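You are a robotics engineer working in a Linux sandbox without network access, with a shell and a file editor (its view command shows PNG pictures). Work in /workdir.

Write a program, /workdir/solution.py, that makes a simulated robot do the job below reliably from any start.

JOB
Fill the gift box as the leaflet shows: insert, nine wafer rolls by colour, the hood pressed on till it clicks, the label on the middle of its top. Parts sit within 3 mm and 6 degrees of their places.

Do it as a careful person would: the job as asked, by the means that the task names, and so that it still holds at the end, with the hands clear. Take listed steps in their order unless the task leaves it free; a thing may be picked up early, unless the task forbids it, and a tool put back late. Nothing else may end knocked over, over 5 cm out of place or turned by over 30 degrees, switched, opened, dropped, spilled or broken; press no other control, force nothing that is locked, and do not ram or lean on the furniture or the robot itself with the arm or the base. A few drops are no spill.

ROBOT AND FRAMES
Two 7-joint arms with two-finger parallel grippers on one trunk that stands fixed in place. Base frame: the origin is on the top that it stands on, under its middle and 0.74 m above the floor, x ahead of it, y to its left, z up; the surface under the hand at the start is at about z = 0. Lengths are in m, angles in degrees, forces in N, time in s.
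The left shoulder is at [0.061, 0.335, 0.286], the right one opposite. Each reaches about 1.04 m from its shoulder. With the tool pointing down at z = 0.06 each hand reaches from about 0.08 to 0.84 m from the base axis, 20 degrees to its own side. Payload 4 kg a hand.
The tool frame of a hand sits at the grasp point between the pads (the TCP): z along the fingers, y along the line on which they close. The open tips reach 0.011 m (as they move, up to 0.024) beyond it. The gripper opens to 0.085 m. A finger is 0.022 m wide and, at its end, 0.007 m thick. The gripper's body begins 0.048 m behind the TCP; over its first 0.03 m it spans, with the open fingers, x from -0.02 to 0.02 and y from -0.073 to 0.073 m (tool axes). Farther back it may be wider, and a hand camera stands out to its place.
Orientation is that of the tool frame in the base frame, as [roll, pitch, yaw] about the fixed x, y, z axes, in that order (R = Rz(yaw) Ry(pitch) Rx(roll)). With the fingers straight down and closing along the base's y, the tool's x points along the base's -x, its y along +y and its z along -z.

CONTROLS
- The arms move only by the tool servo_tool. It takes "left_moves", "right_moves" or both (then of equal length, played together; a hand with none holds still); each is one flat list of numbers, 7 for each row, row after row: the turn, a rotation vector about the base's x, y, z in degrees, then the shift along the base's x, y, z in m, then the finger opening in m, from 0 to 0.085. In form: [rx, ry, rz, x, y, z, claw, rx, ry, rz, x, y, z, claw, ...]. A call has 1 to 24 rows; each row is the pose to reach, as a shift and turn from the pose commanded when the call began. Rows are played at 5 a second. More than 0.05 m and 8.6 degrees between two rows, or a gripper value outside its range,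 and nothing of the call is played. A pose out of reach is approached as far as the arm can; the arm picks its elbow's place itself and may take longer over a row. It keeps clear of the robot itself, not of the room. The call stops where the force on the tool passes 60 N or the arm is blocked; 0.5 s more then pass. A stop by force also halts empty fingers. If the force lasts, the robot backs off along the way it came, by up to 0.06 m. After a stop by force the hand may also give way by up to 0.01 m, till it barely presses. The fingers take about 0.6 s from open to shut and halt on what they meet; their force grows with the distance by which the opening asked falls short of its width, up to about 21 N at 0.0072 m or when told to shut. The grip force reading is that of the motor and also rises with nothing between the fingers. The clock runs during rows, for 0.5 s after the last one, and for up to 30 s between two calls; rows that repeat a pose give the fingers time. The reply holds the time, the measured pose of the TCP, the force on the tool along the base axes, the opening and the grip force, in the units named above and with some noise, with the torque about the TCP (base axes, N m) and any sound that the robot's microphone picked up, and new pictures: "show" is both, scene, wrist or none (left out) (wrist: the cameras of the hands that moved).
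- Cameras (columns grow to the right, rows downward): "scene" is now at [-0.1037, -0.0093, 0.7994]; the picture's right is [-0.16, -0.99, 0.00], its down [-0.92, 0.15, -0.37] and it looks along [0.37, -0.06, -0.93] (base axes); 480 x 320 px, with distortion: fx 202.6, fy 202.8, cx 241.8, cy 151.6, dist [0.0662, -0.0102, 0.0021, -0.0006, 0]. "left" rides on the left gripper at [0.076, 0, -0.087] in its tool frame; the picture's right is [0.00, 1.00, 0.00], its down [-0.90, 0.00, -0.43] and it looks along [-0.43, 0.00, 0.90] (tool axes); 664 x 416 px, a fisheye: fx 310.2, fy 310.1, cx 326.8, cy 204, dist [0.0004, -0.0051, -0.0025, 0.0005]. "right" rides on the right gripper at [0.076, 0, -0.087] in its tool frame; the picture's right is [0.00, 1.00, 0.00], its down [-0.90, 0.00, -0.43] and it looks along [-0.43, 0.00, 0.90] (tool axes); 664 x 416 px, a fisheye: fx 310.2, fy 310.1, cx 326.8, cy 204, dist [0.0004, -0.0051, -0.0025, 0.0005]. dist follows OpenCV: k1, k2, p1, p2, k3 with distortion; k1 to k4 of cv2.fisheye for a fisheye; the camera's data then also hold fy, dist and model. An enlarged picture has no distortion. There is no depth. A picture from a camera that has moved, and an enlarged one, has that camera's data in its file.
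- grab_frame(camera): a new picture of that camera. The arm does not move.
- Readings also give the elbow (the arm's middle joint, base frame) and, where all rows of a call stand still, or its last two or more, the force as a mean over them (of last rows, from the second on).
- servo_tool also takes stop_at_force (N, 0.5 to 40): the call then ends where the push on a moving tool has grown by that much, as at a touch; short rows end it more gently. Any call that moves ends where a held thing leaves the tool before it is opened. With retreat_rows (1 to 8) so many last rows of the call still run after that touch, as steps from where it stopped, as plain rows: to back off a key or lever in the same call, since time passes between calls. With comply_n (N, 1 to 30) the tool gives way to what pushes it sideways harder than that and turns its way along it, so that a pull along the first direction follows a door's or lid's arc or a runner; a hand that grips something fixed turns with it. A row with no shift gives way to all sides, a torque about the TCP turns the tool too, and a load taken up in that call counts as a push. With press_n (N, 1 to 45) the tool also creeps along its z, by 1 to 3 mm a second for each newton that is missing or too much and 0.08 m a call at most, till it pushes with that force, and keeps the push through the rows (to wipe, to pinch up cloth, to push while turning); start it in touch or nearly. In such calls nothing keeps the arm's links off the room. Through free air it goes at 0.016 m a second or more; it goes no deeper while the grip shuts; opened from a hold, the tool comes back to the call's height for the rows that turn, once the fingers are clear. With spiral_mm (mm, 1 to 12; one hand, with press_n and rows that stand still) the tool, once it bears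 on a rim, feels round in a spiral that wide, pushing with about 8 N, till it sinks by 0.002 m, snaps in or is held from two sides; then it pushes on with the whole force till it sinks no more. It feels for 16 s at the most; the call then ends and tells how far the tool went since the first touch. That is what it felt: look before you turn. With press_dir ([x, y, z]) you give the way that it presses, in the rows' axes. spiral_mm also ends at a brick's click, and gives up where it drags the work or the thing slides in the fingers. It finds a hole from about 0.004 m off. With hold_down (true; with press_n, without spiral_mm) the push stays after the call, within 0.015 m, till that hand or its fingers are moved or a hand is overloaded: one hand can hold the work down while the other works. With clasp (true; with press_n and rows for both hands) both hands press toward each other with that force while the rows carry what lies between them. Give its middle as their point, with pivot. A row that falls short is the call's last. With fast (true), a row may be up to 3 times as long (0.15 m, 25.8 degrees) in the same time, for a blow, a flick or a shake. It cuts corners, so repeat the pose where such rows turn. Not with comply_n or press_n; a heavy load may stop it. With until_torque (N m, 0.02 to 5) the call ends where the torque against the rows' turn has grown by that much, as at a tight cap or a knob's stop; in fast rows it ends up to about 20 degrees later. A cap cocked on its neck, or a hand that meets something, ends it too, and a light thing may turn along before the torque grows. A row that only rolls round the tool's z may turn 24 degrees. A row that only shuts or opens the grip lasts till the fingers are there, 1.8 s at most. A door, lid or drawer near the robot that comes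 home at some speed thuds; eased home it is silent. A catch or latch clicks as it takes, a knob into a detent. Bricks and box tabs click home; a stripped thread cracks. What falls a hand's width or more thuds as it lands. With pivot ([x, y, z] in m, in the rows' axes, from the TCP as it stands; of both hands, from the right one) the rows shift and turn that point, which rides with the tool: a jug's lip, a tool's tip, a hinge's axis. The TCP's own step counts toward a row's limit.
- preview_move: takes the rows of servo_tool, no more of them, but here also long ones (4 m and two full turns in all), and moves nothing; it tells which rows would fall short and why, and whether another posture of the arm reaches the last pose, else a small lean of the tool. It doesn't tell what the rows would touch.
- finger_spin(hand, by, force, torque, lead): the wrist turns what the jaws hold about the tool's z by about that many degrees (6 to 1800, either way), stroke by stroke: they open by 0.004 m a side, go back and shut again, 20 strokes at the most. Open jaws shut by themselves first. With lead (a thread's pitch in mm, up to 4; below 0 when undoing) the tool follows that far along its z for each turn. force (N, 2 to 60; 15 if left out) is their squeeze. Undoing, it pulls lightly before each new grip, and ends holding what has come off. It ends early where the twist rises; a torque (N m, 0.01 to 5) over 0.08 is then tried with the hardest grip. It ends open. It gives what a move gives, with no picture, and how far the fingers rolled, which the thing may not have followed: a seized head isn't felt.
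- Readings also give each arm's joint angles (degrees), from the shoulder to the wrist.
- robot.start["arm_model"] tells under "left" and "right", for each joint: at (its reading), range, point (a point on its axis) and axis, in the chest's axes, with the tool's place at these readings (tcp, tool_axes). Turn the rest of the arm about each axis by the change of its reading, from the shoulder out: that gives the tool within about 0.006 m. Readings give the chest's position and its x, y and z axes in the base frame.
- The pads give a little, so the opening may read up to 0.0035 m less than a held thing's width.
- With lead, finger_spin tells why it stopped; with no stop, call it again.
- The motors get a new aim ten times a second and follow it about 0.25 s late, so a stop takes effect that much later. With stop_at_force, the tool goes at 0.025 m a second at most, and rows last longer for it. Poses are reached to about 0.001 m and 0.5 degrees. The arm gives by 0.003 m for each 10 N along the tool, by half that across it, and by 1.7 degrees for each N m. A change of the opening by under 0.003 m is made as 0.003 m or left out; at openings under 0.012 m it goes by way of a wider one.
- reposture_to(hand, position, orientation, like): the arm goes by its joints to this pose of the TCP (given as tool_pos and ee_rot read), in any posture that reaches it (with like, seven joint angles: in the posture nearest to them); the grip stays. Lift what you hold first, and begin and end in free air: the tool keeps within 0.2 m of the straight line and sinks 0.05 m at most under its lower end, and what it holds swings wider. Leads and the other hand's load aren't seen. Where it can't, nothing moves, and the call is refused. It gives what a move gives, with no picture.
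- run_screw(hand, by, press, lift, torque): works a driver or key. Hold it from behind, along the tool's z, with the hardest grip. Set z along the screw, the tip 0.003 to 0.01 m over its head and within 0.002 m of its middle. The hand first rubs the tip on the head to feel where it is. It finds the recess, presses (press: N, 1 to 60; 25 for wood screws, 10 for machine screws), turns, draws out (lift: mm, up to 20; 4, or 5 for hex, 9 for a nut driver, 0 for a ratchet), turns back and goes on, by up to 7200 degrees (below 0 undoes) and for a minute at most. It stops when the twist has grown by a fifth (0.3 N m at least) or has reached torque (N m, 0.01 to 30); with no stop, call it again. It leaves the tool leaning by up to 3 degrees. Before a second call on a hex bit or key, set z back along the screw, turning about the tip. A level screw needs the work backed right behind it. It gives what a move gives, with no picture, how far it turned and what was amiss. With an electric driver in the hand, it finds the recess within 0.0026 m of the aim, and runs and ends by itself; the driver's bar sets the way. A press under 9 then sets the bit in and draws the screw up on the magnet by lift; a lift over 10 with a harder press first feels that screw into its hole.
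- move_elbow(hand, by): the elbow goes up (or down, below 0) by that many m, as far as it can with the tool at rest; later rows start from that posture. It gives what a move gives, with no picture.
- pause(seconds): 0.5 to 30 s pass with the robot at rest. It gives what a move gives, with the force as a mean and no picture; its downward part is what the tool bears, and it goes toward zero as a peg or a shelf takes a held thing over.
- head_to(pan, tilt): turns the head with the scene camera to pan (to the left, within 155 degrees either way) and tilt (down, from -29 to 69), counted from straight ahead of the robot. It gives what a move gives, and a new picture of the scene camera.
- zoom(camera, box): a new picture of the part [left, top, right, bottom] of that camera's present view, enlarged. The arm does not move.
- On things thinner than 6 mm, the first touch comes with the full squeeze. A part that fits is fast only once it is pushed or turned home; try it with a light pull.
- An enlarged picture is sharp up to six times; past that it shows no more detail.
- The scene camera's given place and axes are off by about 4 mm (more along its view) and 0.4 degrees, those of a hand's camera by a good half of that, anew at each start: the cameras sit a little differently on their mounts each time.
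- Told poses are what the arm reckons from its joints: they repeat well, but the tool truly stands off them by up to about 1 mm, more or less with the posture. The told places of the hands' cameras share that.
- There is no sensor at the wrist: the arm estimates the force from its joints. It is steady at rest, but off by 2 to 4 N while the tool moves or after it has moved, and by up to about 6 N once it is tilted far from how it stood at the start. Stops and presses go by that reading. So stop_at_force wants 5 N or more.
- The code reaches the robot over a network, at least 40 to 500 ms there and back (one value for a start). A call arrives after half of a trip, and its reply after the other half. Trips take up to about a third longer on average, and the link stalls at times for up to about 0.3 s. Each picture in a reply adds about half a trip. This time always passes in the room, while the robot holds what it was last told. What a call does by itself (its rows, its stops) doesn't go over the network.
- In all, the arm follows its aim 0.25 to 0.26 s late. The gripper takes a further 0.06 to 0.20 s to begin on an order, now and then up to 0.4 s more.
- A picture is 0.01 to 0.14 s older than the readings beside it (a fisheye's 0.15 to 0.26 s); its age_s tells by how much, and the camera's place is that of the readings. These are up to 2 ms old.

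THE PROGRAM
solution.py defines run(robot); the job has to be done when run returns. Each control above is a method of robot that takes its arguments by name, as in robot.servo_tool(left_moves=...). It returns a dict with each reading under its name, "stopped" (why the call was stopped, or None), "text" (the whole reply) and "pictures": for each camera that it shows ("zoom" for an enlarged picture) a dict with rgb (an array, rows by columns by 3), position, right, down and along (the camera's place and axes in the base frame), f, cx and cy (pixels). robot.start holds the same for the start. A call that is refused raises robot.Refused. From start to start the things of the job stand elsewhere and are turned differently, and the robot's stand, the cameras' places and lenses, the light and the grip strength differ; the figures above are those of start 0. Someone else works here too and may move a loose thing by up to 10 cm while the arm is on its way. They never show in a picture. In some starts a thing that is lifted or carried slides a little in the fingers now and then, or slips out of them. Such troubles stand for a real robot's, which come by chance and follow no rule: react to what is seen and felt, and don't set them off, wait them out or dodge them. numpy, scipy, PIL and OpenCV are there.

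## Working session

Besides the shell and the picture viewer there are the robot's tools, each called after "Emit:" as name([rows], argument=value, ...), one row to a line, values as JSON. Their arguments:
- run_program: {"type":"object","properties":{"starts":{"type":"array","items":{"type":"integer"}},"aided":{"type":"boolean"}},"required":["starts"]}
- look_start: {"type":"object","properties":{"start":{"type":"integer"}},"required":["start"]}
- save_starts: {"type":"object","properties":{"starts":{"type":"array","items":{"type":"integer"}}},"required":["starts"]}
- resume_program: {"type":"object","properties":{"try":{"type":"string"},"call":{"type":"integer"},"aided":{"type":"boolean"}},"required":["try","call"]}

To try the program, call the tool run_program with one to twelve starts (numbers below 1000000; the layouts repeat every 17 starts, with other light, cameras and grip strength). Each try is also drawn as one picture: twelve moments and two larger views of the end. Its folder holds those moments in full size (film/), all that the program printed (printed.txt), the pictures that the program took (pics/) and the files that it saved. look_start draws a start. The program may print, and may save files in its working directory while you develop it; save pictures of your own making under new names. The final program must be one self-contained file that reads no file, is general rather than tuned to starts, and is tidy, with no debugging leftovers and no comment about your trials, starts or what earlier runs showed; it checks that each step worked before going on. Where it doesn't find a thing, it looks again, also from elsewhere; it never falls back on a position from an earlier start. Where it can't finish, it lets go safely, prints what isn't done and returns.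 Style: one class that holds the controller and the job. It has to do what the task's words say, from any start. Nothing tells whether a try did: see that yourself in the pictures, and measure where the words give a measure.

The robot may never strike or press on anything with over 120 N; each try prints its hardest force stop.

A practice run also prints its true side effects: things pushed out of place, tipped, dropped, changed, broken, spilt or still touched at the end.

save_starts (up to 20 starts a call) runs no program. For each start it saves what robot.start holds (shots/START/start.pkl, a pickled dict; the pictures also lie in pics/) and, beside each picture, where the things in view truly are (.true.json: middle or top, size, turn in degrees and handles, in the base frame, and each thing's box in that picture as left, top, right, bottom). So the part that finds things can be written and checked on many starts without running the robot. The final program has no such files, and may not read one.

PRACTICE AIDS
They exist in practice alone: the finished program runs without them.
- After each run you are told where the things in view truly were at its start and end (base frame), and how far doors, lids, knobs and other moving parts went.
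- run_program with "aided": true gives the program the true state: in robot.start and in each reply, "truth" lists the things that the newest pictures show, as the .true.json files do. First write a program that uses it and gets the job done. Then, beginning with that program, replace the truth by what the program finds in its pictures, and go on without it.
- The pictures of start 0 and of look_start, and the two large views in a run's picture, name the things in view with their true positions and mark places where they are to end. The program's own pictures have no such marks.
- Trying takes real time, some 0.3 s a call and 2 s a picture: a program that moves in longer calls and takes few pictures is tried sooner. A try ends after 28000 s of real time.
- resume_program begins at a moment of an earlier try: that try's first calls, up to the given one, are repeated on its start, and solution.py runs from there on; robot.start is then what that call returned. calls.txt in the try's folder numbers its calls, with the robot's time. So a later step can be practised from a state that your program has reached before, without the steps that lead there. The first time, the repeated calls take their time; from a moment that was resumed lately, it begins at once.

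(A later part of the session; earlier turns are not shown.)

```bash
cd /workdir; cat dev/parts/d_job.py
```

```text
    # ------------------------------------------------------------------ knowing where things are

    def corners(self, name, pose, margin=0.0):
        length, width, height = SIZE[name]
        return carry(pose, list(product((-length / 2 - margin, length / 2 + margin), (-width / 2 - margin, width / 2 + margin),
                                        (0, 0.02 if name == 'hood' else height))))

    def balls(self, name):
        """Balls that cover a thing that can be carried, in its own frame. A roll's origin is its top."""
        if name in FILLING:
            return chain((0, 0, -0.002), (0, 0, 0.008 - ROLL_LENGTH), 0.0088, 14)
        if name == 'label':
            return np.c_[arc((0, 0, 0), LABEL_RADIUS - 0.003, 0, 330, 12)[0], np.full(12, 0.003)]
        if name == 'block':
            feet = [(x, y, 0.012, 0.012) for x, y in product((-0.026, 0, 0.026), (-0.021, 0, 0.021))]
            return np.r_[feet, moved(frame(LABEL_ON_BLOCK), self.balls('label'))]
        length, width, height = SIZE[name]
        radius = min(width, height) / 2
        return np.concatenate([chain((radius / 2 - length / 2, y, z), (length / 2 - radius / 2, y, z), radius, 12)
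                               for y in {radius - width / 2, width / 2 - radius} for z in {radius, height - radius}])

    def hole(self, index):
        """The pose of a hole's mouth."""
        return self.at['insert'] @ frame((*HOLES[index], SIZE['insert'][2]))

    def note(self, name, pose):
        """Note where a thing is; what has been put together moves as one."""
        joined = ['base'] + [part for part in SEAT if part in self.done]
        if name in joined and name in self.at:
            change = pose @ inv(self.at[name])
            self.at.update({part: change @ self.at[part] for part in joined})
        self.at[name] = pose

    def survey(self):
        """Find the things with the head camera, the arms out of its way."""
        for hand in HANDS:
            self.park(hand)
        wanted = {'base': range(0, 180, 3), 'insert': range(0, 360, 3), 'hood': range(0, 180, 2),
                  'rack': range(-135, -45, 3), 'block': range(0, 360, 6)}
        for step, hidden in (('insert', 'base'), ('hood', 'hood')):
            if step in self.done:
                del wanted[hidden]
        for pan, tilt in ((0, 60), (15, 66), (-15, 54)):
            self.lens['scene'] = self.call('head_to', pan=pan, tilt=tilt)['pictures']['scene']
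            shots = [self.look('scene', np.array(list(product((0.08, 0.56), (y - 0.24, y + 0.24), (0,)))))
                     for y in (0, -0.34, 0.34)]
            for name, yaws in list(wanted.items()):
                pose = self.search(shots, name, frame((0.31, 0, SEAT[name] if name in self.done else 0)), (0.23, 0.5), yaws)[0]
                close = self.look('scene', self.corners(name, pose, 0.04))
                pose, score = self.search([close], name, pose, 0.01, range(-4, 5))
                if score > self.sure(name):
                    self.note(name, pose)
                    del wanted[name]
                    if name == 'rack':
                        self.stock = self.rack_colours([close], pose)
            if 'leaflet' not in self.at:
                shot = self.look('scene', np.array(list(product((0.35, 0.8), (-0.45, 0.45), (0,)))))
                self.at['leaflet'] = self.search([shot], 'leaflet', frame((0.62, 0, 0)), (0.2, 0.3), range(-123, -56, 3))[0]
            if not wanted:
                return
        raise RuntimeError('not found: ' + ', '.join(wanted))

    def sure(self, name):
        """The least score at which a thing counts as found; rolls and hood hide much of the insert."""
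        return SURE[name] * (0.5 if name == 'insert' and self.filled else 1)

    def fit_insert(self, shot, pose, slack):
        """Fit the insert's outline where the rolls in it leave it in view."""
        view = SimpleNamespace(**{**vars(shot), 'hidden': shot.hidden.copy()})
        for index in self.filled:
            shaft = chain((*HOLES[index], 0.042), (*HOLES[index], 0.086), 0.0105, 9)
            self.hide(view, moved(pose, shaft))
        return self.fit([view], 'insert', pose, slack)

    def measure(self, hand, name, shot=None, wide=True):
        """Measure a standing thing from where the hand is, seeking it all around if it has been moved."""
        guess = self.at[name]
        level = frame(guess[:3, 3], yaw_of(guess))
        for reach, turn in ((0.03, 12), (0.13, 180 if name in ('insert', 'block') else 90))[:1 + wide]:
            if shot is None or reach > 0.1:
                shot = self.look(hand, self.corners(name, guess, reach - 0.005))
            pose, score = self.search([shot], name, level, reach, range(-turn, turn + 1, 2 if name == 'hood' else 3))
            if score < 0.8 * self.sure(name):
                continue
            share, slack = 1, (0.005, 0.005, 0, 0, 0, 3)
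            if name == 'rack':
                self.stock = self.rack_colours([shot], pose)
            elif name == 'insert':
                pose, share = self.fit_insert(shot, pose, slack)
            elif hand in self.calibrated:
                pose, share = self.fit([shot], name, pose, slack)
            if share > 0.45:
                return self.note(name, pose)
        raise RuntimeError(f'the {name} is not where it was')

    def measure_box(self, hand, shot):
        """Measure the box in a picture. Returns whether it was still about where it was thought to be."""
        before = self.at['base']
        if 'insert' not in self.done:
            self.measure(hand, 'base', shot)
        else:
            pose, share = self.fit_insert(shot, self.at['insert'], (0.003, 0.003, 0.0003, 0, 0, 1.5))
            if share > 0.6:
                self.note('insert', pose)
            else:
                self.measure(hand, 'insert', shot)
        distance, angle = apart(before, self.at['base'])
        return distance < 0.012 and angle < 8

    def view_from_above(self, hand, name, height=0.15, twists=(0, 60, -60, 120, -120)):
        """Bring the hand's camera over a thing; twists are the wrist's angles to choose from."""
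        self.park(OTHER[hand])
        place = self.at[name][:3, 3] * (1, 1, 0)
        heading = np.degrees(np.arctan2(*(place - self.arm[hand].shoulder)[1::-1]))
        views = [frame(place + (0, 0, z), heading + 180 + turn) @ DOWN
                 for z in (height, height + 0.07) for turn in twists]
        costs = [self.effort(hand, view, OPEN, rise=0) + rank for rank, view in enumerate(views)]
        self.go(hand, views[int(np.argmin(costs))], OPEN)

    def calibrate(self, hand):
        """Fit the camera's true place on the hand from three views of the base."""
        shots, places = [], []
        for turn, height in ((0, 0.2), (120, 0.14), (-120, 0.14)):
            self.view_from_above(hand, 'base', height, (turn, turn + 20, turn - 20))
            shots.append(self.look(hand, self.corners('base', self.at['base'], 0.03)))
            self.measure(hand, 'base', shots[-1])
            places.append(self.at['base'])
        if max(apart(places[0], place)[0] for place in places) > 0.015:
            raise RuntimeError('the base was moved meanwhile')
        self.at['base'], share = self.fit(shots, 'base', places[0], (0.005, 0.005, 0, 0, 0, 3), 0.007, True)
        if share < 0.7:
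            raise RuntimeError(f'the {hand} camera could not be calibrated')
        self.calibrated.add(hand)

    # ------------------------------------------------------------------ holding things

    def take(self, hand, name, pose):
        """Note the pose of a thing that the hand holds, and where it was first taken."""
        home = self.held[hand].home if self.held[hand] else pose
        self.homes.setdefault(name, home)
        self.held[hand] = SimpleNamespace(name=name, inside=inv(self.tool(hand)) @ pose, home=home)
        self.load[hand] = moved(self.held[hand].inside, self.balls(name))

    def held_pose(self, hand):
        return self.tool(hand) @ self.held[hand].inside

    def tool_for(self, hand, pose):
        """The tool's pose that brings the held thing to this pose."""
        return pose @ inv(self.held[hand].inside)

    def seize(self, hand, name, pose, claw):
        """Close the fingers on a thing at this pose."""
        self.grip(hand, claw)
        if self.reading[hand + '_finger_gap'] < claw + 0.0005:
            raise RuntimeError(f'the fingers closed on nothing ({name})')
        self.take(hand, name, pose)

    def pick(self, hand, name, hold, width, squeeze):
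        """Grip a standing thing by this hold. Returns False, and leaves it, if it is found to have been moved."""
        claw, planned = width + 0.014, self.at[name]
        self.park(OTHER[hand])
        self.go(hand, self.aloft(hand, planned @ hold, OPEN), OPEN)
        self.measure(hand, name)
        if name == 'insert' and apart(planned, self.at['hood'])[0] < 0.2:
            with suppress(RuntimeError):
                self.measure(hand, 'hood', wide=False)
        if apart(planned, self.at[name])[0] > 0.02 or self.effort(hand, self.at[name] @ hold, claw, (name,)) > 400:
            return False
        planned = self.at[name]
        self.glide(hand, raised(planned @ hold, 0.045), claw=min(claw + 0.008, OPEN), step=0.02)
        self.measure(hand, name)
        if apart(planned, self.at[name])[0] > 0.004:
            return False
        self.glide(hand, raised(self.at[name] @ hold, 0.04), claw=claw)
        if self.move(hand, self.at[name] @ hold, step=0.005, stop_at_force=10):
            raise RuntimeError(f'the fingers met something on the way to the {name}')
        self.seize(hand, name, self.at[name], width - squeeze)
        del self.at[name]
        return True

    def release(self, hand, claw):
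        self.grip(hand, claw)
        self.held[hand], self.load[hand] = None, np.zeros((0, 4))

    def free_spot(self, hand):
        """A pose on the table, near where the held part came from, with room for the fingers around it."""
        held, best = self.held[hand], (np.inf, None)
        things = [box for name, box in self.obstacles().items() if name != 'table']
        for radius in (0, 0.02, 0.04, 0.06, 0.09):
            for offset in arc((0, 0, 0), radius, 0, 330, 12 if radius else 1)[0]:
                spot = frame(held.home[:3, 3] * (1, 1, 0) + offset, yaw_of(held.home))
                gaps = np.array([clearance(moved(spot, self.balls(held.name)), *box) for box in things])
                cost = 400 * radius + 2000 * (ramp(gaps, 0.05, 0) ** 2).sum()
                if cost < best[0]:
                    cost += self.effort(hand, self.tool_for(hand, spot), self.claw[hand], ('table',))
                    best = min(best, (cost, spot), key=lambda choice: choice[0])
        return held.home if best[1] is None else best[1]

    def put_down(self, hand):
        """Set the held thing down safely: a part on the table, a roll or the label where it came from."""
        held = self.held[hand]
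        spot = self.free_spot(hand) if held.name in SEAT else held.home
        self.go(hand, self.aloft(hand, self.tool_for(hand, spot), self.claw[hand]))
        self.move(hand, self.tool_for(hand, raised(spot, 0.0015)), step=0.005, stop_at_force=7)
        if held.name in SEAT:
            self.at[held.name] = spot
        self.release(hand, self.claw[hand] + 0.015)
        self.rise(hand)

    # ------------------------------------------------------------------ insert and hood

    def hold_on(self, name, yaw, lean, offset):
        """The tool's pose, in the part's own frame, that holds the insert or hood across its width."""
        _, width, height = SIZE[name]
        depth = {'insert': 0.0115, 'hood': 0.028}[name] - 0.011 * abs(np.sin(np.radians(lean)))
        return self.pinch(frame((offset, 0, height - depth)), yaw, lean, width)

    def seat(self, name, turn):
        return self.at['base'] @ frame((0, 0, SEAT[name]), turn)

    def plan_part(self, name):
        """Choose the hand, its hold and the way round in which the part goes onto the base; None if none does."""
        claw, best = SIZE[name][1] + 0.014, (400, None)
        touch = (name, 'base', 'filling', 'insert') if name == 'hood' else (name, 'base')
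        offsets = (0, 0.012, -0.012, 0.025, -0.025, 0.04, -0.04, 0.055, -0.055)
        for hand in HANDS:
            rival = self.parked(OTHER[hand])
            for offset, lean, yaw in product(offsets, (0, 8, -8, 15, -15, 22, 30, 38), (0, 180)):
                cost = abs(lean) + 600 * abs(offset)
                if cost < best[0]:
                    hold = self.hold_on(name, yaw, lean, offset)
                    cost += self.effort(hand, self.at[name] @ hold, claw, (name,), rival)
                    for turn in (0, 180) if cost < best[0] else ():
                        total = cost + self.effort(hand, self.seat(name, turn) @ hold, claw, touch, rival)
                        if total < best[0]:
                            best = (total, (hand, hold, turn))
        return best[1]

    def fetch_part(self, name):
        """Pick up the insert or hood. Returns the hand, and the way round in which the part is to go."""
        for _ in range(5):
            plan = self.plan_part(name)
            if plan is None and name == 'insert':
                self.put_down(self.fetch_part('hood')[0])
                plan = self.plan_part(name)
            if plan is None:
                raise RuntimeError(f'no hand can take the {name}')
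            hand, hold, turn = plan
            if self.pick(hand, name, hold, SIZE[name][1], SQUEEZE):
                self.glide(hand, raised(self.tool(hand), 0.02), step=0.008, rest=0)
                return hand, turn
        raise RuntimeError(f'the {name} does not stay in its place')

    def see_part(self, hand):
        """Measure the held part and the box in one picture. Returns whether the box has stayed."""
        name, pose = self.held[hand].name, self.held_pose(hand)
        shot = self.look(hand, np.r_[self.corners(name, pose, 0.005), self.corners('base', self.at['base'], 0.01)])
        pose, share = self.fit([shot], name, pose, (0.004, 0.002, 0.003, 0.5, 3, 1))
        if share < 0.45:
            raise RuntimeError(f'the {name} is not in the hand as it should be')
        self.take(hand, name, pose)
        if name == 'insert':
            self.hide_solid(shot, self.corners(name, pose, 0.002))
        return self.measure_box(hand, shot)

    def aim_part(self, hand, turn):
        """Hold the part beside the box, where both are seen."""
        name, claw = self.held[hand].name, self.claw[hand]
        for _ in range(3):
            views = [self.aloft(hand, self.tool_for(hand, self.seat(name, turn) @ frame((0, side, 0))), claw)
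                     for side in np.multiply((1, -1), 0.1 if name == 'insert' else 0.13)]
            self.go(hand, min(views, key=lambda view: self.effort(hand, view, claw, rise=0)))
            if self.see_part(hand):
< truncated lines 275-409 >
...ised(upright, height)

        for _ in range(4):
            self.go(hand, self.aloft(hand, foot_at(0), self.claw[hand]))
            if not self.see_roll(hand, index):
                continue
            self.glide(hand, foot_at(0.075), foot_at(0.015), step=0.02)
            if not self.see_roll(hand, index):
                continue
            self.glide(hand, foot_at(0.005, True), step=0.006)
            if not (self.move(hand, foot_at(-0.002, True), foot_at(-0.005), step=0.0015, stop_at_force=6)
                    or self.move(hand, foot_at(ROLL_SHOWS - ROLL_LENGTH + 0.004), step=0.003, stop_at_force=6)):
                return
        raise RuntimeError('the roll does not go into its hole')

    def place_rolls(self, colour):
        self.view_from_above('right', 'rack', 0.19)
        self.measure('right', 'rack')
        while set(FILLING[colour]) - self.filled:
            self.place_roll(colour)

    # ------------------------------------------------------------------ label

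    def label_hold(self, flip):
        """The tool's pose that pinches the label's edge, in the label's frame, whose x runs along the fingers."""
        return self.pinch(frame((-0.014, 0, 0), pitch=-90), flip, 0, 0)

    def label_bent(self, block):
        """The pose of the label on this block, with its overhang bent up to the angle at which it is laid."""
        return block @ frame(LABEL_ON_BLOCK, 90) @ frame((-0.008, 0, 0.0005), pitch=LABEL_TILT) @ frame((0.008, 0, 0))

    def drawn_back(self, pose, by):
        """The tool's pose moved level, against the way that the fingers point."""
        way = pose[:3, 2] * (1, 1, 0)
        return shifted(pose, -by * way / norm(way))

    def hood_top(self, heading):
        return self.at['hood'] @ frame((0, 0, SIZE['hood'][2]), heading)

    def label_goal(self, heading):
        """The held label's pose, with x along the fingers, when its far edge meets the hood."""
        return self.hood_top(heading) @ frame((LABEL_RADIUS, 0, 0.0005), pitch=LABEL_TILT) @ frame((-LABEL_RADIUS, 0, 0))

    def plan_laying(self, hand, inside):
        """Choose the heading from which the hand lays the label, and the other hand's pose that pins it."""
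        presser, options, best = OTHER[hand], [], (400, None, None)
        for heading in (side + turn for side in (90, 270) for turn in range(-45, 46, 15)):
            pose = self.label_goal(heading) @ inv(inside)
            costs = [self.effort(hand, self.drawn_back(pose, by), 0.006, ('hood', 'filling'), self.parked(presser), 0.05)
                     for by in (0, 0.04)]
            options.append((max(costs) + 0.2 * abs(heading % 180 - 90) + 12 * (heading % 180 != 90), heading, pose))
        for cost, heading, pose in sorted(options, key=lambda option: option[0]):
            if cost < best[0]:
                rival = self.arm_balls(hand, self.posture(hand, pose, 0.006, ('hood', 'filling'), self.parked(presser))[1], 0.006)
                for lean, yaw in product((0, 8, -8, 16, -16), range(0, 360, 30)):
                    total = cost + abs(lean) + 0.04 * abs(yaw - 180)
                    if total < best[0]:
                        pin = self.pinch(frame((0.02, 0, 0)), yaw, lean, 0)
                        total += self.effort(presser, self.hood_top(heading) @ pin, 0, ('hood', 'filling'), rival)
                        best = min(best, (total, heading, pin), key=lambda choice: choice[0])
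        return best

    def slide_way(self, start, end):
        """Poses that slide a held block just above the table from start to end, and turn it at the end."""
        return [raised(pose, 0.004) for pose in (start, frame(end[:3, 3], yaw_of(start)), end)]

    def slide_cost(self, hand, hold, spot):
        """The cost of the tightest place on the block's way to a spot."""
        way = self.slide_way(self.at['block'], spot)
        things = [box for name, box in self.obstacles().items() if name not in ('table', 'block')]
        poses = [blend(a, b, share) for a, b in zip(way, way[1:]) for share in (0.2, 0.4, 0.6, 0.8, 1)]
        if min(clearance(moved(pose, self.balls('block')), *box) for pose in poses for box in things) < 0.003:
            return np.inf
        rival = self.parked(OTHER[hand])
        costs, joints = zip(*[self.posture(hand, pose @ hold, SIZE['block'][0], ('block',), rival) for pose in poses])
        return max(costs) if max(costs) < 400 and abs(np.diff(joints, axis=0)).max() < 60 else np.inf

    def plan_peeling(self):
        """Choose the hand that holds the block, its hold, the spot where it offers the label, and the pinch."""
        home, best = self.at['block'], (400, None)
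        spots = sorted(((300 * np.hypot(x, y) + 0.15 * abs(turn), frame(home[:3, 3] + (x, y, 0), yaw_of(home) + turn))
                        for x, y, turn in product((0, -0.03, -0.06), np.arange(-4, 5) * 0.03, range(-120, 121, 20))),
                       key=lambda spot: spot[0])
        for holder in HANDS:
            hand, holds = OTHER[holder], []
            for yaw, lean, back in product((-90, 90), (0, 10, -10, 20, -20), (-0.006, 0.006)):
                hold = self.pinch(frame((0, back, 0.02)), yaw, lean, SIZE['block'][0])
                holds.append((abs(lean) + 1000 * max(back, 0) + self.effort(holder, home @ hold, OPEN, ('block',), self.parked(hand)), hold))
            holds.sort(key=lambda hold: hold[0])
            for flip in (90, -90):
                laying = self.plan_laying(hand, inv(self.label_hold(flip)))[0]
                for moving, spot in spots:
                    cost, grasp = laying + moving, self.label_bent(spot) @ self.label_hold(flip)
                    if cost + holds[0][0] > best[0] or cost + holds[0][0] + self.effort(
                            hand, grasp, 0.016, ('block',), self.parked(holder), 0.08) > best[0]:
                        continue
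                    for holding, hold in holds[:8]:
                        effort, joints = self.posture(holder, spot @ hold, SIZE['block'][0], ('block',), self.parked(hand))
                        if cost + holding + effort < best[0]:
                            rival = self.arm_balls(holder, joints, SIZE['block'][0])
                            way = [raised(self.drawn_back(grasp, back), up) for back, up in product((0, 0.07), (0, 0.02))]
                            total = cost + holding + max(self.posture(hand, pose, 0.016, ('block',), rival)[0]
                                                         for pose in way + [self.aloft(hand, way[2], 0.016)])
                            if total + effort < best[0]:
                                total += self.slide_cost(holder, hold, spot)
                                best = min(best, (total, (holder, hold, spot, flip)), key=lambda choice: choice[0])
        if best[1] is None:
            raise RuntimeError('the hands find no way to peel the label off')
        return best[1]

    def slide_block(self, hand, way):
        """Slide the held block along a way, and set it on the table."""
        self.glide(hand, *[self.tool_for(hand, pose) for pose in way + [raised(way[-1], -0.004)]], step=0.012)

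    def peel(self, hand, grasp):
        """Rock the pinched label till it comes off its liner, which a straight pull does not achieve."""
        for angle in (10, -10, 16, -16):
            self.move(hand, raised(grasp @ frame(yaw=angle), 0.0002 * abs(angle)), step=0.001, rest=3)
            self.move(hand, raised(grasp, 0.001), step=0.001)
            if not self.move(hand, raised(grasp, 0.016), step=0.002, stop_at_force=6):
                return
        raise RuntimeError('the label does not come off')

    def fetch_label(self):
        """Peel the label off while the other hand holds its block. Returns the hand that has the label."""
        for _ in range(5):
            holder, hold, spot, flip = self.plan_peeling()
            if self.pick(holder, 'block', hold, SIZE['block'][0], 0.008):
                break
        else:
            raise RuntimeError('the block does not stay in its place')
        hand, home = OTHER[holder], self.homes['block']
        self.slide_block(holder, self.slide_way(self.held_pose(holder), spot))
        grasp = self.label_bent(spot) @ self.label_hold(flip)
        self.go(hand, self.aloft(hand, self.drawn_back(grasp, 0.07), 0.016), 0.016)
        label = self.find_label(hand, spot @ frame(LABEL_ON_BLOCK), 0.01)[0]
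        grasp = self.label_bent(label @ inv(frame(LABEL_ON_BLOCK))) @ self.label_hold(flip)
        self.glide(hand, self.drawn_back(grasp, 0.07), self.drawn_back(grasp, 0.03), step=0.015)
        if self.move(hand, grasp, step=0.005, stop_at_force=10):
            raise RuntimeError('the fingers met something on the way to the label')
        self.grip(hand, 0)
        self.peel(hand, grasp)
        self.take(hand, 'label', self.tool(hand) @ inv(self.label_hold(flip)))
        self.glide(hand, raised(self.drawn_back(grasp, 0.07), 0.02), step=0.01, rest=0)
        self.park(hand)
        self.slide_block(holder, self.slide_way(home, spot)[::-1])
        self.at['block'] = home
        self.release(holder, OPEN)
        self.rise(holder)
        return hand

    def find_label(self, hand, guess, reach, around=np.zeros((0, 3))):
        """Measure the label near a pose, in a picture that also takes in these points around it."""
        other = OTHER[hand]
        shot = self.look(hand, np.r_[around, carry(guess, self.balls('label')[:, :3] * 2)])
        self.hide(shot, moved(self.tool(other), self.hand_balls(self.claw[other]) + (0, 0, 0, 0.003)))
        pose, score = self.search([shot], 'label', guess, reach, [0])
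        pose, share = self.fit([shot], 'label', pose, (0.002, 0.002, 0.001, 0, 0, 0), 0.0015)
        if score < 0.35 or share < 0.4:
            raise RuntimeError('the label is not where it should be')
        return pose, shot

    def see_label(self, presser, guess, reach):
        """Measure the label near a pose, and the box, in one picture of the pressing hand."""
        pose, shot = self.find_label(presser, guess, reach, self.corners('base', self.at['base'], 0.01))
        self.hide_solid(shot, carry(pose, self.balls('label')[:, :3] * 1.25))
        return pose, self.measure_box(presser, shot)

    def place_label(self):
        hand = self.fetch_label()
        presser = OTHER[hand]
        for _ in range(3):
            self.park(presser)
            _, heading, pin = self.plan_laying(hand, self.held[hand].inside)
            if heading is None:
                raise RuntimeError('the hands cannot meet over the hood')
            self.go(hand, self.aloft(hand, self.tool_for(hand, self.label_goal(heading)), 0))
            self.go(presser, raised(self.hood_top(heading) @ pin, 0.12), 0)
            label, stayed = self.see_label(presser, self.held_pose(hand), 0.015)
            if stayed:
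                break
        else:
            raise RuntimeError('the box does not stay in its place')
        # The two arms' readings differ a little, so the label is steered by what the pressing hand sees.
        for height in (0.004, 0):
            way = raised(self.label_goal(heading), height)[:3, 3] - label[:3, 3]
            self.glide(hand, shifted(self.tool(hand), way), step=0.008)
            label = shifted(label, way)
            if height:
                self.glide(presser, raised(self.hood_top(heading) @ pin, 0.06), step=0.02)
                label = self.see_label(presser, label, 0.005)[0]
        self.glide(presser, raised(self.hood_top(heading) @ pin, 0.008), step=0.01)
        self.move(presser, rest=9, press_n=10, hold_down=True, press_dir=[0, 0, -1])
        self.move(hand, raised(self.tool(hand), 0.003), claw=0.007, rest=3)
        self.held[hand], self.load[hand] = None, np.zeros((0, 4))
        self.move(hand, self.drawn_back(self.tool(hand), 0.014), step=0.002, rest=0)
        self.move(hand, raised(self.drawn_back(self.tool(hand), 0.026), 0.004), step=0.005, rest=0)
        self.move(presser, raised(self.tool(presser), 0.035), step=0.005)
        self.glide(presser, raised(self.hood_top(heading) @ pin, 0.06), step=0.02)
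        label = self.see_label(presser, self.hood_top(heading), 0.012)[0]
        for spot in ((0, 0, 0), (-0.015, 0, 0), (0, 0.015, 0), (0, -0.015, 0)):
            self.press(presser, self.hood_top(heading) @ frame(spot) @ frame((-0.02, 0, 0)) @ pin, 10)
        self.glide(presser, raised(self.hood_top(heading) @ pin, 0.06), step=0.02)
        label = self.see_label(presser, self.hood_top(heading), 0.012)[0]
        if apart(label, self.hood_top(heading))[0] > 0.003:
            print('The label is off the middle of the hood.')

    # ------------------------------------------------------------------ the job

    def unfold(self):
        """Lift both hands and bring the elbows up."""
        for hand in HANDS:
            pose = self.tool(hand)
            out = pose[:2, 3] - self.arm[hand].shoulder[:2]
            pose[:3, 3] = *(pose[:2, 3] - out * max(0, 1 - 0.4 / norm(out))), 0.38
            self.move(hand, raised(self.tool(hand), max(0, 0.33 - self.tool(hand)[2, 3])), pose, rest=0)
            if abs(self.joints(hand)[2]) > 20:
                self.call('move_elbow', hand=hand, by=0.25)

    def let_go(self):
        """Put down what the hands still hold, and lift them clear."""
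        for hand in HANDS:
            if self.held[hand] and self.reading[hand + '_finger_gap'] > self.claw[hand] + 0.0005:
                self.put_down(hand)
            elif self.held[hand] or self.claw[hand] < 0.02:
                self.release(hand, self.claw[hand] + 0.01)
            self.rise(hand)

    def attempt(self, step, *arguments):
        """Do a step, beginning anew with a look around each time it goes wrong. Returns whether it is done."""
        for tries in range(4):
            try:
                if tries or not self.at:
                    self.let_go()
                    self.survey()
                step(*arguments)
                return True
            except (RuntimeError, self.robot.Refused) as trouble:
                print(f'Trouble: {trouble}.')
        return False

    def run(self):
        steps = {'left camera': (self.calibrate, 'left'), 'right camera': (self.calibrate, 'right'),
                 'insert': (self.place_insert,), **{colour + ' rolls': (self.place_rolls, colour) for colour in FILLING},
                 'hood': (self.place_hood,), 'label': (self.place_label,)}
        self.unfold()
        for name, step in steps.items():
            if not self.attempt(*step):
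                break
            self.done.append(name)
        with suppress(RuntimeError, self.robot.Refused):
            self.let_go()
            for hand in HANDS:
                self.park(hand)
        undone = [name for name in steps if name not in self.done]
        print('Not done: ' + ', '.join(undone) if undone else 'The gift box is filled, shut and labelled.')


def run(robot):
    GiftBox(robot).run()
```

```bash
cd /workdir; sed -n 270,412p dev/parts/d_job.py
```

```text
        for _ in range(3):
            views = [self.aloft(hand, self.tool_for(hand, self.seat(name, turn) @ frame((0, side, 0))), claw)
                     for side in np.multiply((1, -1), 0.1 if name == 'insert' else 0.13)]
            self.go(hand, min(views, key=lambda view: self.effort(hand, view, claw, rise=0)))
            if self.see_part(hand):
                return self.glide(hand, self.aloft(hand, self.tool_for(hand, self.seat(name, turn)), claw), step=0.02)
        raise RuntimeError('the box does not stay in its place')

    def lower_part(self, hand, turn, start, end):
        """Lower the held part gently between these heights over its seat. Returns whether it met nothing."""
        seated = self.tool_for(hand, self.seat(self.held[hand].name, turn))
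        self.glide(hand, raised(seated, start), step=0.015)
        self.move(hand, raised(seated, end), step=0.0015, stop_at_force=7)
        return self.tool(hand)[2, 3] < seated[2, 3] + end + 0.003

    def place_insert(self):
        hand, turn = self.fetch_part('insert')
        for _ in range(3):
            self.aim_part(hand, turn)
            if self.lower_part(hand, turn, 0.021, 0.0008):
                break
        else:
            raise RuntimeError('the insert does not go into the base')
        self.release(hand, SIZE['insert'][1] + 0.012)
        self.glide(hand, raised(self.tool(hand), 0.09), step=0.02)
        self.grip(hand, OPEN)
        shot = self.look(hand, self.corners('base', self.at['base'], 0.02))
        pose, share = self.fit_insert(shot, self.seat('insert', turn), (0.003, 0.003, 0.003, 2, 2, 2))
        self.hide_solid(shot, self.corners('insert', pose, 0.0007))
        self.at['base'] = self.fit([shot], 'base', self.at['base'], (0.002, 0.002, 0, 0, 0, 1), 0.002)[0]
        distance, angle = apart(pose, self.seat('insert', turn))
        if share < 0.65 or distance > 0.003 or angle > 3:
            raise RuntimeError('the insert does not sit in the base')
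        self.at['insert'] = frame((*pose[:2, 3], SEAT['insert']), yaw_of(pose))

    def place_hood(self):
        self.clicked = False
        hand, turn = self.fetch_part('hood')
        for _ in range(3):
            self.aim_part(hand, turn)
            self.glide(hand, self.tool_for(hand, raised(self.seat('hood', turn), 0.032)), step=0.01)
            if self.see_part(hand) and self.lower_part(hand, turn, 0.015, 0.002):
                break
        else:
            raise RuntimeError('the hood does not go over the base')
        self.release(hand, SIZE['hood'][1] + 0.014)
        self.at['hood'] = self.seat('hood', turn)
        self.glide(hand, raised(self.tool(hand), 0.045), step=0.02)
        self.grip(hand, 0)
        top, heading = frame(carry(self.at['hood'], (0, 0, SIZE['hood'][2]))), yaw_of(self.tool(hand) @ DOWN)
        spots = {lean: self.pinch(top, heading, lean, 0) for lean in (0, 8, -8, 15, -15)}
        spot = spots[min(spots, key=lambda lean: abs(lean) + self.effort(hand, spots[lean], 0, ('hood', 'filling'), rise=0.03))]
        self.glide(hand, raised(spot, 0.016), step=0.01)
        self.move(hand, spot, step=0.002, stop_at_force=5)
        if self.tool(hand)[2, 3] > spot[2, 3] + 0.005:
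            raise RuntimeError('the hood stands too high')
        for force in (20, 28, 36, 45):
            if self.press(hand, spot, force) > -0.002 and self.clicked:
                return
        raise RuntimeError('the hood did not click')

    # ------------------------------------------------------------------ rolls

    def plan_roll(self, colour):
        """Choose a roll of this colour, a hole for it, the hand, and the hand's poses on the roll."""
        best = (500, None)
        slot = next((slot for slot, kind in enumerate(self.stock) if kind == colour), None)
        if slot is None:
            raise RuntimeError(f'no {colour} roll is left in the rack')
        top = frame(carry(self.at['rack'], (*SLOTS[slot], ROLL_TOP)))
        holes = [index for index in FILLING[colour] if index not in self.filled]
        for hand, lean in product(('right', 'left'), (0, 8, -8, 14, 20, 25, 30)):
            cost = abs(lean) + 60 * (hand == 'left')
            if cost > best[0]:
                continue
            rival = self.parked(OTHER[hand])
            hold = self.pinch(frame((0.005 * np.tan(np.radians(lean)), 0, -0.014 + 0.0001 * abs(lean))), 0, lean, 0)
            picks = [(self.effort(hand, top @ frame(yaw=yaw) @ hold, 0.03, ('stock',), rival), yaw) for yaw in range(0, 360, 15)]
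            for index, turn in product(holes, (90, -90)):
                inward = turn * HOLES[index][1] > 0
                goal = self.hole(index) @ frame((0, 0, 0.058), turn)
                total = cost + self.effort(hand, goal @ hold, 0.02, ('filling',), rival) + inward * (6 + abs(lean))
                if total < best[0]:
                    wrist = self.posture(hand, goal @ hold, 0.02, ('filling',), rival)[1][6]
                    for effort, yaw in picks:
                        if total + effort < best[0]:
                            swing = min(abs(q[6] - wrist) for q in self.inverse(hand, top @ frame(yaw=yaw) @ hold))
                            if total + effort + 0.02 * swing < best[0]:
                                best = (total + effort + 0.02 * swing, (hand, slot, yaw, hold, index, turn))
        if best[1] is None:
            raise RuntimeError(f'no hand can bring a {colour} roll to its hole')
        return best[1]

    def see_roll_top(self, hand, colour, place, reach):
        """The pose of the top of a standing roll near a place."""
        shot = self.look(hand, place + np.array(list(product((-0.03, 0.03), (-0.03, 0.03), (0,)))))
        top, score = self.search([shot], colour, frame(place), reach, [0])
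        top, share = self.fit([shot], 'roll top', top, (0.003, 0.003, 0, 0, 0, 0), 0.0015)
        if score < 0.35 or share < 0.35:
            raise RuntimeError(f'the {colour} roll does not stand where it should')
        return top

    def place_roll(self, colour):
        hand, slot, yaw, hold, index, turn = self.plan_roll(colour)
        self.park(OTHER[hand])
        top = frame(carry(self.at['rack'], (*SLOTS[slot], ROLL_TOP)), yaw)
        self.go(hand, raised(top @ hold, 0.04), 0.03)
        top = self.see_roll_top(hand, colour, top[:3, 3], 0.014) @ frame(yaw=yaw)
        self.glide(hand, raised(top @ hold, 0.025), top @ hold, step=0.01)
        self.seize(hand, colour, top, 0.012)
        self.stock[slot] = None
        self.glide(hand, raised(self.tool(hand), 0.035), step=0.01, rest=0)
        self.sink_roll(hand, index, turn)
        self.release(hand, 0.021)
        self.filled.add(index)
        self.glide(hand, raised(self.tool(hand), 0.045), step=0.015)
        self.see_roll_top(hand, colour, raised(self.hole(index), ROLL_SHOWS)[:3, 3], 0.005)

    def see_roll(self, hand, index):
        """Measure the held roll and the box in one picture. Returns whether the box has stayed."""
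        colour, pose = self.held[hand].name, self.held_pose(hand)
        shot = self.look(hand, np.r_[carry(self.hole(index), list(product((-0.05, 0.05), (-0.03, 0.03), (0,)))),
                                     carry(pose, list(product((-0.012, 0.012), (0,), (0.005,))))])
        pose, share = self.fit([shot], colour, pose, (0.0005, 0.001, 0.002, 1, 3, 0), 0.003)
        if share < 0.4:
            raise RuntimeError('the roll is not in the hand as it should be')
        self.take(hand, colour, pose)
        self.hide(shot, moved(pose, self.balls(colour)))
        return self.measure_box(hand, shot)

    def sink_roll(self, hand, index, turn):
        """Bring the held roll into its hole.

        A picture tells well on which line of sight the roll's foot lies but not how far along it, so the
        foot passes the hole's mouth along that line.
        """
        def foot_at(height, slant=False):
            upright = self.tool_for(hand, self.hole(index) @ frame((0, 0, ROLL_LENGTH), turn))
            sight = self.hole(index)[:3, 3] - (upright @ self.mount[hand] @ self.trim[hand])[:3, 3]
            return shifted(upright, height * sight / sight[2]) if slant else raised(upright, height)

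        for _ in range(4):
            self.go(hand, self.aloft(hand, foot_at(0), self.claw[hand]))
```

```bash
cd /workdir; cat dev/parts/c_vision.py
```

```text
    # ------------------------------------------------------------------ pictures

    def camera_pose(self, picture):
        pose = np.eye(4)
        axes = np.stack([picture['right'], picture['down'], picture['along']], 1)
        pose[:3, :3] = Rotation.from_matrix(axes).as_matrix()
        pose[:3, 3] = picture['position']
        return pose

    def look(self, camera, points):
        """An enlarged picture that takes in these points, as far as the camera sees them."""
        lens = self.lens[camera]
        eye = self.camera_pose(lens) if camera == 'scene' else self.tool(camera) @ self.mount[camera]
        local = carry(inv(eye), points)
        off = np.hypot(local[:, 0], local[:, 1]) + 1e-9
        angle = np.arctan2(off, local[:, 2])
        spread = angle if lens.get('model') == 'fisheye' else np.tan(angle) * (1 + lens['dist'][0] * np.tan(angle) ** 2)
        size = np.array(lens['rgb'].shape[1::-1])
        places = np.clip(local[:, :2] * (lens['f'] * spread / off)[:, None] + (lens['cx'], lens['cy']), 0, size)
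        span = np.minimum(max(np.ptp(places, axis=0).max() + 8, size[0] / 6), size)
        corner = np.clip((places.min(0) + places.max(0) - span) / 2, 0, size - span)
        reply = self.call('zoom', camera=camera, box=[int(v) for v in (*corner, *(corner + span))])
        shot = self.develop(camera, reply['pictures']['zoom'], points)
        if camera != 'scene':
            self.hide(shot, moved(self.tool(camera), self.hand_balls(self.reading[camera + '_finger_gap'])[:FINGERS]))
        return shot

    def develop(self, camera, picture, points):
        """Turn a picture into tones that are zero on the bare table, whatever the light."""
        shot = SimpleNamespace(camera=camera, told=self.camera_pose(picture), f=picture['f'],
                               centre=np.array([picture['cx'], picture['cy']]))
        if camera in HANDS:
            shot.told[:3, 3] = (self.tool(camera) @ self.mount[camera])[:3, 3]
        logs = np.log(picture['rgb'].astype(np.float32) + 4)
        shot.hidden = np.zeros(logs.shape[:2], np.float32)
        shot.tone = np.dstack([logs[..., 0] - logs[..., 1], logs[..., 1] - logs[..., 2], logs.mean(2)])
        if camera not in self.table_tone:
            ground = np.linspace(points.min(0), points.max(0), 40)
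            tones = self.sample(shot, np.array([(x, y, 0) for x in ground[:, 0] for y in ground[:, 1]]))
            tones = tones[np.isfinite(tones[:, 0])]
            off = norm((tones - np.median(tones, 0)) * (1, 1, 0.2), axis=1)
            self.table_tone[camera] = np.median(tones[off <= np.median(off)], 0)
        shot.tone -= self.table_tone[camera]
        return shot

    def eye(self, shot):
        """Where the camera truly was for this picture."""
        return shot.told @ self.trim[shot.camera]

    def project(self, shot, points, eye=None):
        eye = self.eye(shot) if eye is None else eye
        local = (points - eye[:3, 3]) @ eye[:3, :3]
        return local[..., :2] / np.maximum(local[..., 2:], 1e-3) * shot.f + shot.centre

    def pixels(self, image, places):
        """The image at these places; not-a-number outside it."""
        grid = places.astype(np.float32).reshape(len(places), -1, 2)
        values = cv2.remap(image, grid, None, cv2.INTER_LINEAR, borderValue=[np.nan] * 4)
        return values.reshape(places.shape[:-1] + image.shape[2:])

    def sample(self, shot, points):
        return self.pixels(shot.tone, self.project(shot, points))

    def hide(self, shot, balls):
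        """Mark what these balls (x, y, z, radius) cover, so that no edge is sought there."""
        eye = self.eye(shot)
        balls = balls[(balls[:, :3] - eye[:3, 3]) @ eye[:3, 2] > 0.02]
        radii = balls[:, 3] * shot.f / ((balls[:, :3] - eye[:3, 3]) @ eye[:3, 2])
        for place, radius in zip(self.project(shot, balls[:, :3]), radii):
            cv2.circle(shot.hidden, (int(place[0]), int(place[1])), int(radius), 1.0, -1)

    def hide_solid(self, shot, corners):
        """Mark what the solid between these corners covers."""
        places = np.clip(self.project(shot, corners), -20000, 20000).astype(np.int32)
        cv2.fillConvexPoly(shot.hidden, cv2.convexHull(places), 1.0)

    # ------------------------------------------------------------------ finding things

    def likeness(self, colour, tone):
        """How much a tone looks like this colour, from 0 to 1."""
        red, yellow, light = np.moveaxis(tone, -1, 0)
        if colour == 'pink':
            return ramp(red, 0.35, 0.5) * ramp(red - 1.6 * yellow, 0.1, 0.3)
        if colour == 'green':
            return ramp(-red, 0.06, 0.15) * ramp(yellow, 0.25, 0.45)
        if colour == 'chocolate':
            return ramp(red, 0.2, 0.32) * ramp(-light, 0.35, 0.6) * ramp(red - 0.6 * yellow, 0, 0.1) \
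                * ramp(2.6 * yellow - red, -0.1, 0.1)
        if colour == 'orange':
            return ramp(red, 0.2, 0.3) * ramp(yellow, 0.3, 0.45) * ramp(light, -0.75, -0.5)
        return ramp(yellow, 0.12, 0.3) * ramp(red, 0.0, 0.08) * ramp(light, -1.2, -0.8)

    def stencils(self, name, x, y):
        """A thing seen from above, as layers: height, evidence, where it is high, where it is low."""
        radius = np.hypot(x, y)
        length, width, height = SIZE.get(name, (0, 0, 0))
        rim = np.maximum(abs(x) - length / 2, abs(y) - width / 2)

        def colour(kind):
            return lambda tone: self.likeness(kind, tone)

        def brightness(tone):
            return ramp(tone @ BLUE, -0.45, 0.3)

        def thin_gold(tone):
            warmth = np.minimum(tone[..., 1] + np.minimum(tone[..., 0], 0), 0.4)
            return ramp(cv2.morphologyEx(warmth, cv2.MORPH_TOPHAT, np.ones((5, 5))), 0.03, 0.13)

        def paper(tone):
            return ramp(np.maximum(tone[..., 2], np.minimum(tone[..., 1], 0.2)), -0.1, 0.25)

        if name == 'base':
            return [(0.014, colour('gold'), rim < 0, abs(rim - 0.008) < 0.008)]
        if name == 'insert':
            holes = np.array([np.hypot(x - a, y - b) for a, b in HOLES])
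            face = (rim < -0.001) & (holes.min(0) > 0.010)
            layers = [(height, brightness, face, low) for low in (holes.min(0) < 0.007, abs(rim - 0.005) < 0.003)]
            for kind, indices in FILLING.items():
                if self.filled >= set(indices):
                    tops = abs(holes[list(indices)].min(0) - 0.006) < 0.0015
                    layers.append((height + ROLL_SHOWS - 0.003, colour(kind), tops, abs(rim - 0.015) < 0.01))
            return layers
        if name == 'hood':
            return [(0.0015, thin_gold, abs(rim + 0.001) < 0.0012, abs(abs(rim + 0.001) - 0.007) < 0.002)]
        if name == 'rack':
            return [(0.02, lambda tone: ramp(abs(tone[..., 0]) + tone[..., 1], 0.15, 0.35),
                     abs(rim + 0.015) < 0.01, abs(rim - 0.015) < 0.01)]
        if name == 'label':
            return [(0, colour('orange'), abs(radius - 0.017) < 0.006, abs(radius - 0.03) < 0.004)]
        if name == 'block':
            disc = np.hypot(x, y - LABEL_ON_BLOCK[1])
            return [(height, colour('orange'), abs(disc - 0.017) < 0.006, abs(disc - 0.03) < 0.004),
                    (height, lambda tone: ramp(tone[..., 2], 0.05, 0.25) * ramp(tone[..., 1], 0.05, 0.15),
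                     (rim < -0.006) & (disc > 0.026), (abs(rim - 0.004) < 0.006) | (disc < 0.022))]
        if name == 'leaflet':
            return [(0, paper, (rim < 0) & (y < -0.04), (rim > 0.003) & (rim < 0.025) & (y < -0.07))]
        face = abs(radius - 0.0058) < 0.0012
        return [(0, colour(name), face, abs(radius - 0.011) < 0.002),
                (0, lambda tone: ramp(tone[..., 2], -2.6, -0.6), face, radius < 0.0033)]

    def search(self, shots, name, around, reach, yaws):
        """Slide a thing's stencils over the plane of the pose around: the best pose, and its score up to 1."""
        half = max(SIZE[name][:2]) * 0.6 + 0.03 if name in SIZE else 0.036
        cell = {'leaflet': 0.005, 'rack': 0.003}.get(name, 0.0015 if name in SIZE else 0.0005)
        edge, count = int(half / cell), (np.ones(2) * reach / cell).astype(int)
        steps = [np.arange(-edge - n, edge + n + 1) * cell for n in count]
        plane = np.dstack([*np.meshgrid(*steps, indexing='ij'), np.zeros((len(steps[0]), len(steps[1])))])
        u, v = np.meshgrid(*[np.arange(-edge, edge + 1) * cell] * 2, indexing='ij')
        views, best = {}, (-1.0, None)
        for yaw in yaws:
            c, s = np.cos(np.radians(yaw)), np.sin(np.radians(yaw))
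            layers, total = self.stencils(name, c * u + s * v, c * v - s * u), 0
            for index, (height, evidence, high, low) in enumerate(layers):
                if index not in views:
                    layer = carry(around, plane + (0, 0, height))
                    tones = np.array([self.top_view(shot, layer, cell) for shot in shots])
                    tone = np.nansum(tones, 0) / np.maximum(np.isfinite(tones).sum(0), 1)
                    views[index] = evidence(tone.astype(np.float32)).astype(np.float32)
                stencil = (high / high.sum() - low / low.sum()).astype(np.float32)
                total = total + cv2.matchTemplate(views[index], stencil, cv2.TM_CCORR) / len(layers)
            place = np.unravel_index(total.argmax(), total.shape)
            if total[place] > best[0]:
                best = (float(total[place]), around @ frame(np.r_[(place - count) * cell, 0], yaw))
        return best[1], best[0]

    def top_view(self, shot, plane, cell):
        distance = norm(plane.mean((0, 1)) - shot.told[:3, 3])
        blurred = cv2.GaussianBlur(shot.tone, None, 0.35 * cell * shot.f / distance)
        return self.pixels(blurred, self.project(shot, plane))

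    # ------------------------------------------------------------------ measuring things

    def outline(self, name, eye):
        """A thing's sharp edges as seen from eye: points, tangents, and the tone that falls to their right."""
        facing = np.degrees(np.arctan2(eye[1], eye[0]))
        if name == 'base':
            profile = [(0.0006, 0.0003), (0.0001, 0.0093), (0.0005, 0.0099), (0.0025, 0.0196), (0.003, 0.02)]
            return [(*edge, WARM) for edge in sides(*SIZE[name][:2], profile, eye)]
        if name == 'insert':
            length, width, height = SIZE[name]
            holes = [arc((*hole, height), HOLE_RADIUS, 345, 0) for hole in HOLES]
            return [(*edge, BLUE) for edge in holes + sides(length, width, [(0, height)], eye)]
        if name == 'hood':
            return [(*edge, WARM) for inset, sense in ((0, 1), (0.0015, -1))
                    for edge in sides(*SIZE[name][:2], [(inset, 0), (inset, 0.0048)], eye, sense)]
        if name == 'label':
            return [(*arc((0, 0, 0), LABEL_RADIUS, 0, 354, 60), WARM)]
        if name == 'block':
            liner = [line((0.03, -0.015, 0.046), (0.03, 0.023, 0.046), 14),
                     line((0.027, 0.026, 0.046), (-0.027, 0.026, 0.046), 14),
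                     line((-0.03, 0.023, 0.046), (-0.03, -0.015, 0.046), 14)]
            return [(*arc(LABEL_ON_BLOCK, LABEL_RADIUS, 0, 354, 60), WARM)] + [(*edge, LIGHT) for edge in liner]
        far_rim = arc((0, 0, 0), ROLL_RADIUS, facing + 110, facing + 250, 14)
        if name == 'roll top':
            return [(*far_rim, None), (*arc((0, 0, 0), ROLL_BORE, 345, 0), LIGHT)]
        left, right = arc((0, 0, 0), ROLL_RADIUS, facing - 85, facing + 85, 2)[0]
        high, low = (0, 0, 0.025), (0, 0, ROLL_LENGTH - 0.002)
        foot = arc((0, 0, -ROLL_LENGTH), ROLL_RADIUS, facing - 65, facing + 65, 20)
        return [(*edge, HUE[name]) for edge in
                (far_rim, line(left - high, left - low, 24), foot, line(right - low, right - high, 24))]

    def edge_points(self, shot, eye, points, tangents, look, reach):
        """Seek an edge across each of these points: where it lies, its normal, and whether it is clear."""
        places = self.project(shot, points, eye)
        along = self.project(shot, points + 1e-4 * tangents, eye) - places
        along /= norm(along, axis=1, keepdims=True) + 1e-12
        normal = along[:, ::-1] * (-1, 1)
        scale = shot.f / np.median((points - eye[:3, 3]) @ eye[:3, 2])
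        blur = max(1.0, 0.12 * reach * scale)
        span = np.ceil(reach * scale + 1)
        steps = np.arange(-span - 2 * blur, span + 2 * blur, 0.5)
        across = places[:, None] + steps[:, None] * normal[:, None]
        tones = np.mean([self.pixels(shot.tone, across + k * along[:, None]) for k in (-3, -1.5, 0, 1.5, 3)], 0)
        seen = np.isfinite(tones).all((1, 2)) & (self.pixels(shot.hidden, places) < 0.5)
        slope = 5 * blur * gaussian_filter1d(np.nan_to_num(tones), 2 * blur, axis=1, order=1, mode='nearest')
        response = norm(slope * (1.5, 1, 0.5), axis=2) if look is None else -slope @ look
        peak = (response[:, 1:-1] >= response[:, :-2]) & (response[:, 1:-1] >= response[:, 2:])
        favour = np.where(abs(steps) <= span, 1 - 0.5 * (steps / span) ** 2, 0)[1:-1]
        index = (response[:, 1:-1] * peak * favour).argmax(1) + 1
        before, strength, after = (response[np.arange(len(points)), index + k] for k in (-1, 0, 1))
        offset = steps[index] + 0.25 * (before - after) / np.minimum(before - 2 * strength + after, -1e-9)
        clear = seen & (strength > 0.05) & (abs(offset) <= span)
        return places + offset[:, None] * normal, normal, scale, seen, clear

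    def fit(self, shots, name, pose, slack, reach=0.004, calibrate=False):
        """Move a thing's pose until its outline lies on the pictures' edges.

        slack tells how far it may plausibly be off along and about its own axes (m, degrees). With
        calibrate, the camera's place on its mount is fitted too; so is the width of a gripped roll.
        Returns the pose and the share of the outline in view that found its edge.
        """
        slack = np.r_[slack[:3], np.radians(slack[3:]), np.repeat((0.003, 0.002), 3) * calibrate, 0.1 * (name in HUE)]
        free = np.flatnonzero(slack)

        def unpack(values):
            full = np.zeros(13)
            full[free] = values * slack[free]
            squashed = pose @ twist(full[:6]) * (1, 1 + full[12], 1, 1)
            return squashed, [self.eye(shot) @ twist(full[6:12]) for shot in shots]

        def misses(values):
            thing, eyes = unpack(values)
            return np.concatenate([
                ((found - self.project(shot, carry(thing, points), eye)) * normal).sum(1) / scale
                for shot, eye, (points, found, normal, scale) in zip(shots, eyes, marks)])

        def cost(values):
            miss = misses(values)
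            robust = np.sign(miss) * tolerance * np.sqrt(np.log1p((miss / tolerance) ** 2))
            return np.r_[robust / (2 * tolerance), values]

        values = np.zeros(len(free))
        for span in (reach, 0.6 * reach, max(0.3 * reach, 0.0009), 0.0007):
            (thing, eyes), marks, in_view, tolerance = unpack(values), [], 0, span / 5
            for shot, eye in zip(shots, eyes):
                pieces = []
                for points, tangents, look in self.outline(name, carry(inv(thing), eye[:3, 3])):
                    found, normal, scale, seen, clear = self.edge_points(
                        shot, eye, carry(thing, points), tangents @ thing[:3, :3].T, look, span)
                    pieces.append((points[clear], found[clear], normal[clear], np.full(clear.sum(), scale)))
                    in_view += seen.sum()
                marks.append([np.concatenate(column) for column in zip(*pieces)])
            if sum(len(mark[0]) for mark in marks) < 15:
                return pose, 0.0
            values = least_squares(cost, values, method='lm', diff_step=1e-4, xtol=1e-5).x
        thing, eyes = unpack(values)
        thing[:3, 1] /= norm(thing[:3, 1])
        share = float((abs(misses(values)) < 0.0004).sum() / in_view)
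        if calibrate and share > 0.6:
            self.trim[shots[0].camera] = inv(shots[0].told) @ eyes[0]
        return thing, share

    def rack_colours(self, shots, rack):
        """The colour of the roll in each of the rack's slots, or None where it is empty."""
        colours = []
        for slot in SLOTS:
            shaft = carry(rack, [(slot[0] + a, slot[1] + b, z) for z in np.linspace(0.055, 0.078, 6)
                                 for a, b in product((-0.003, 0.003), repeat=2)])
            tones = np.concatenate([self.sample(shot, shaft) for shot in shots])
            votes = {colour: np.nanmean(np.r_[self.likeness(colour, tones), 0]) for colour in FILLING}
            colour = max(votes, key=votes.get)
            colours.append(colour if votes[colour] > 0.3 else None)
        return colours
```

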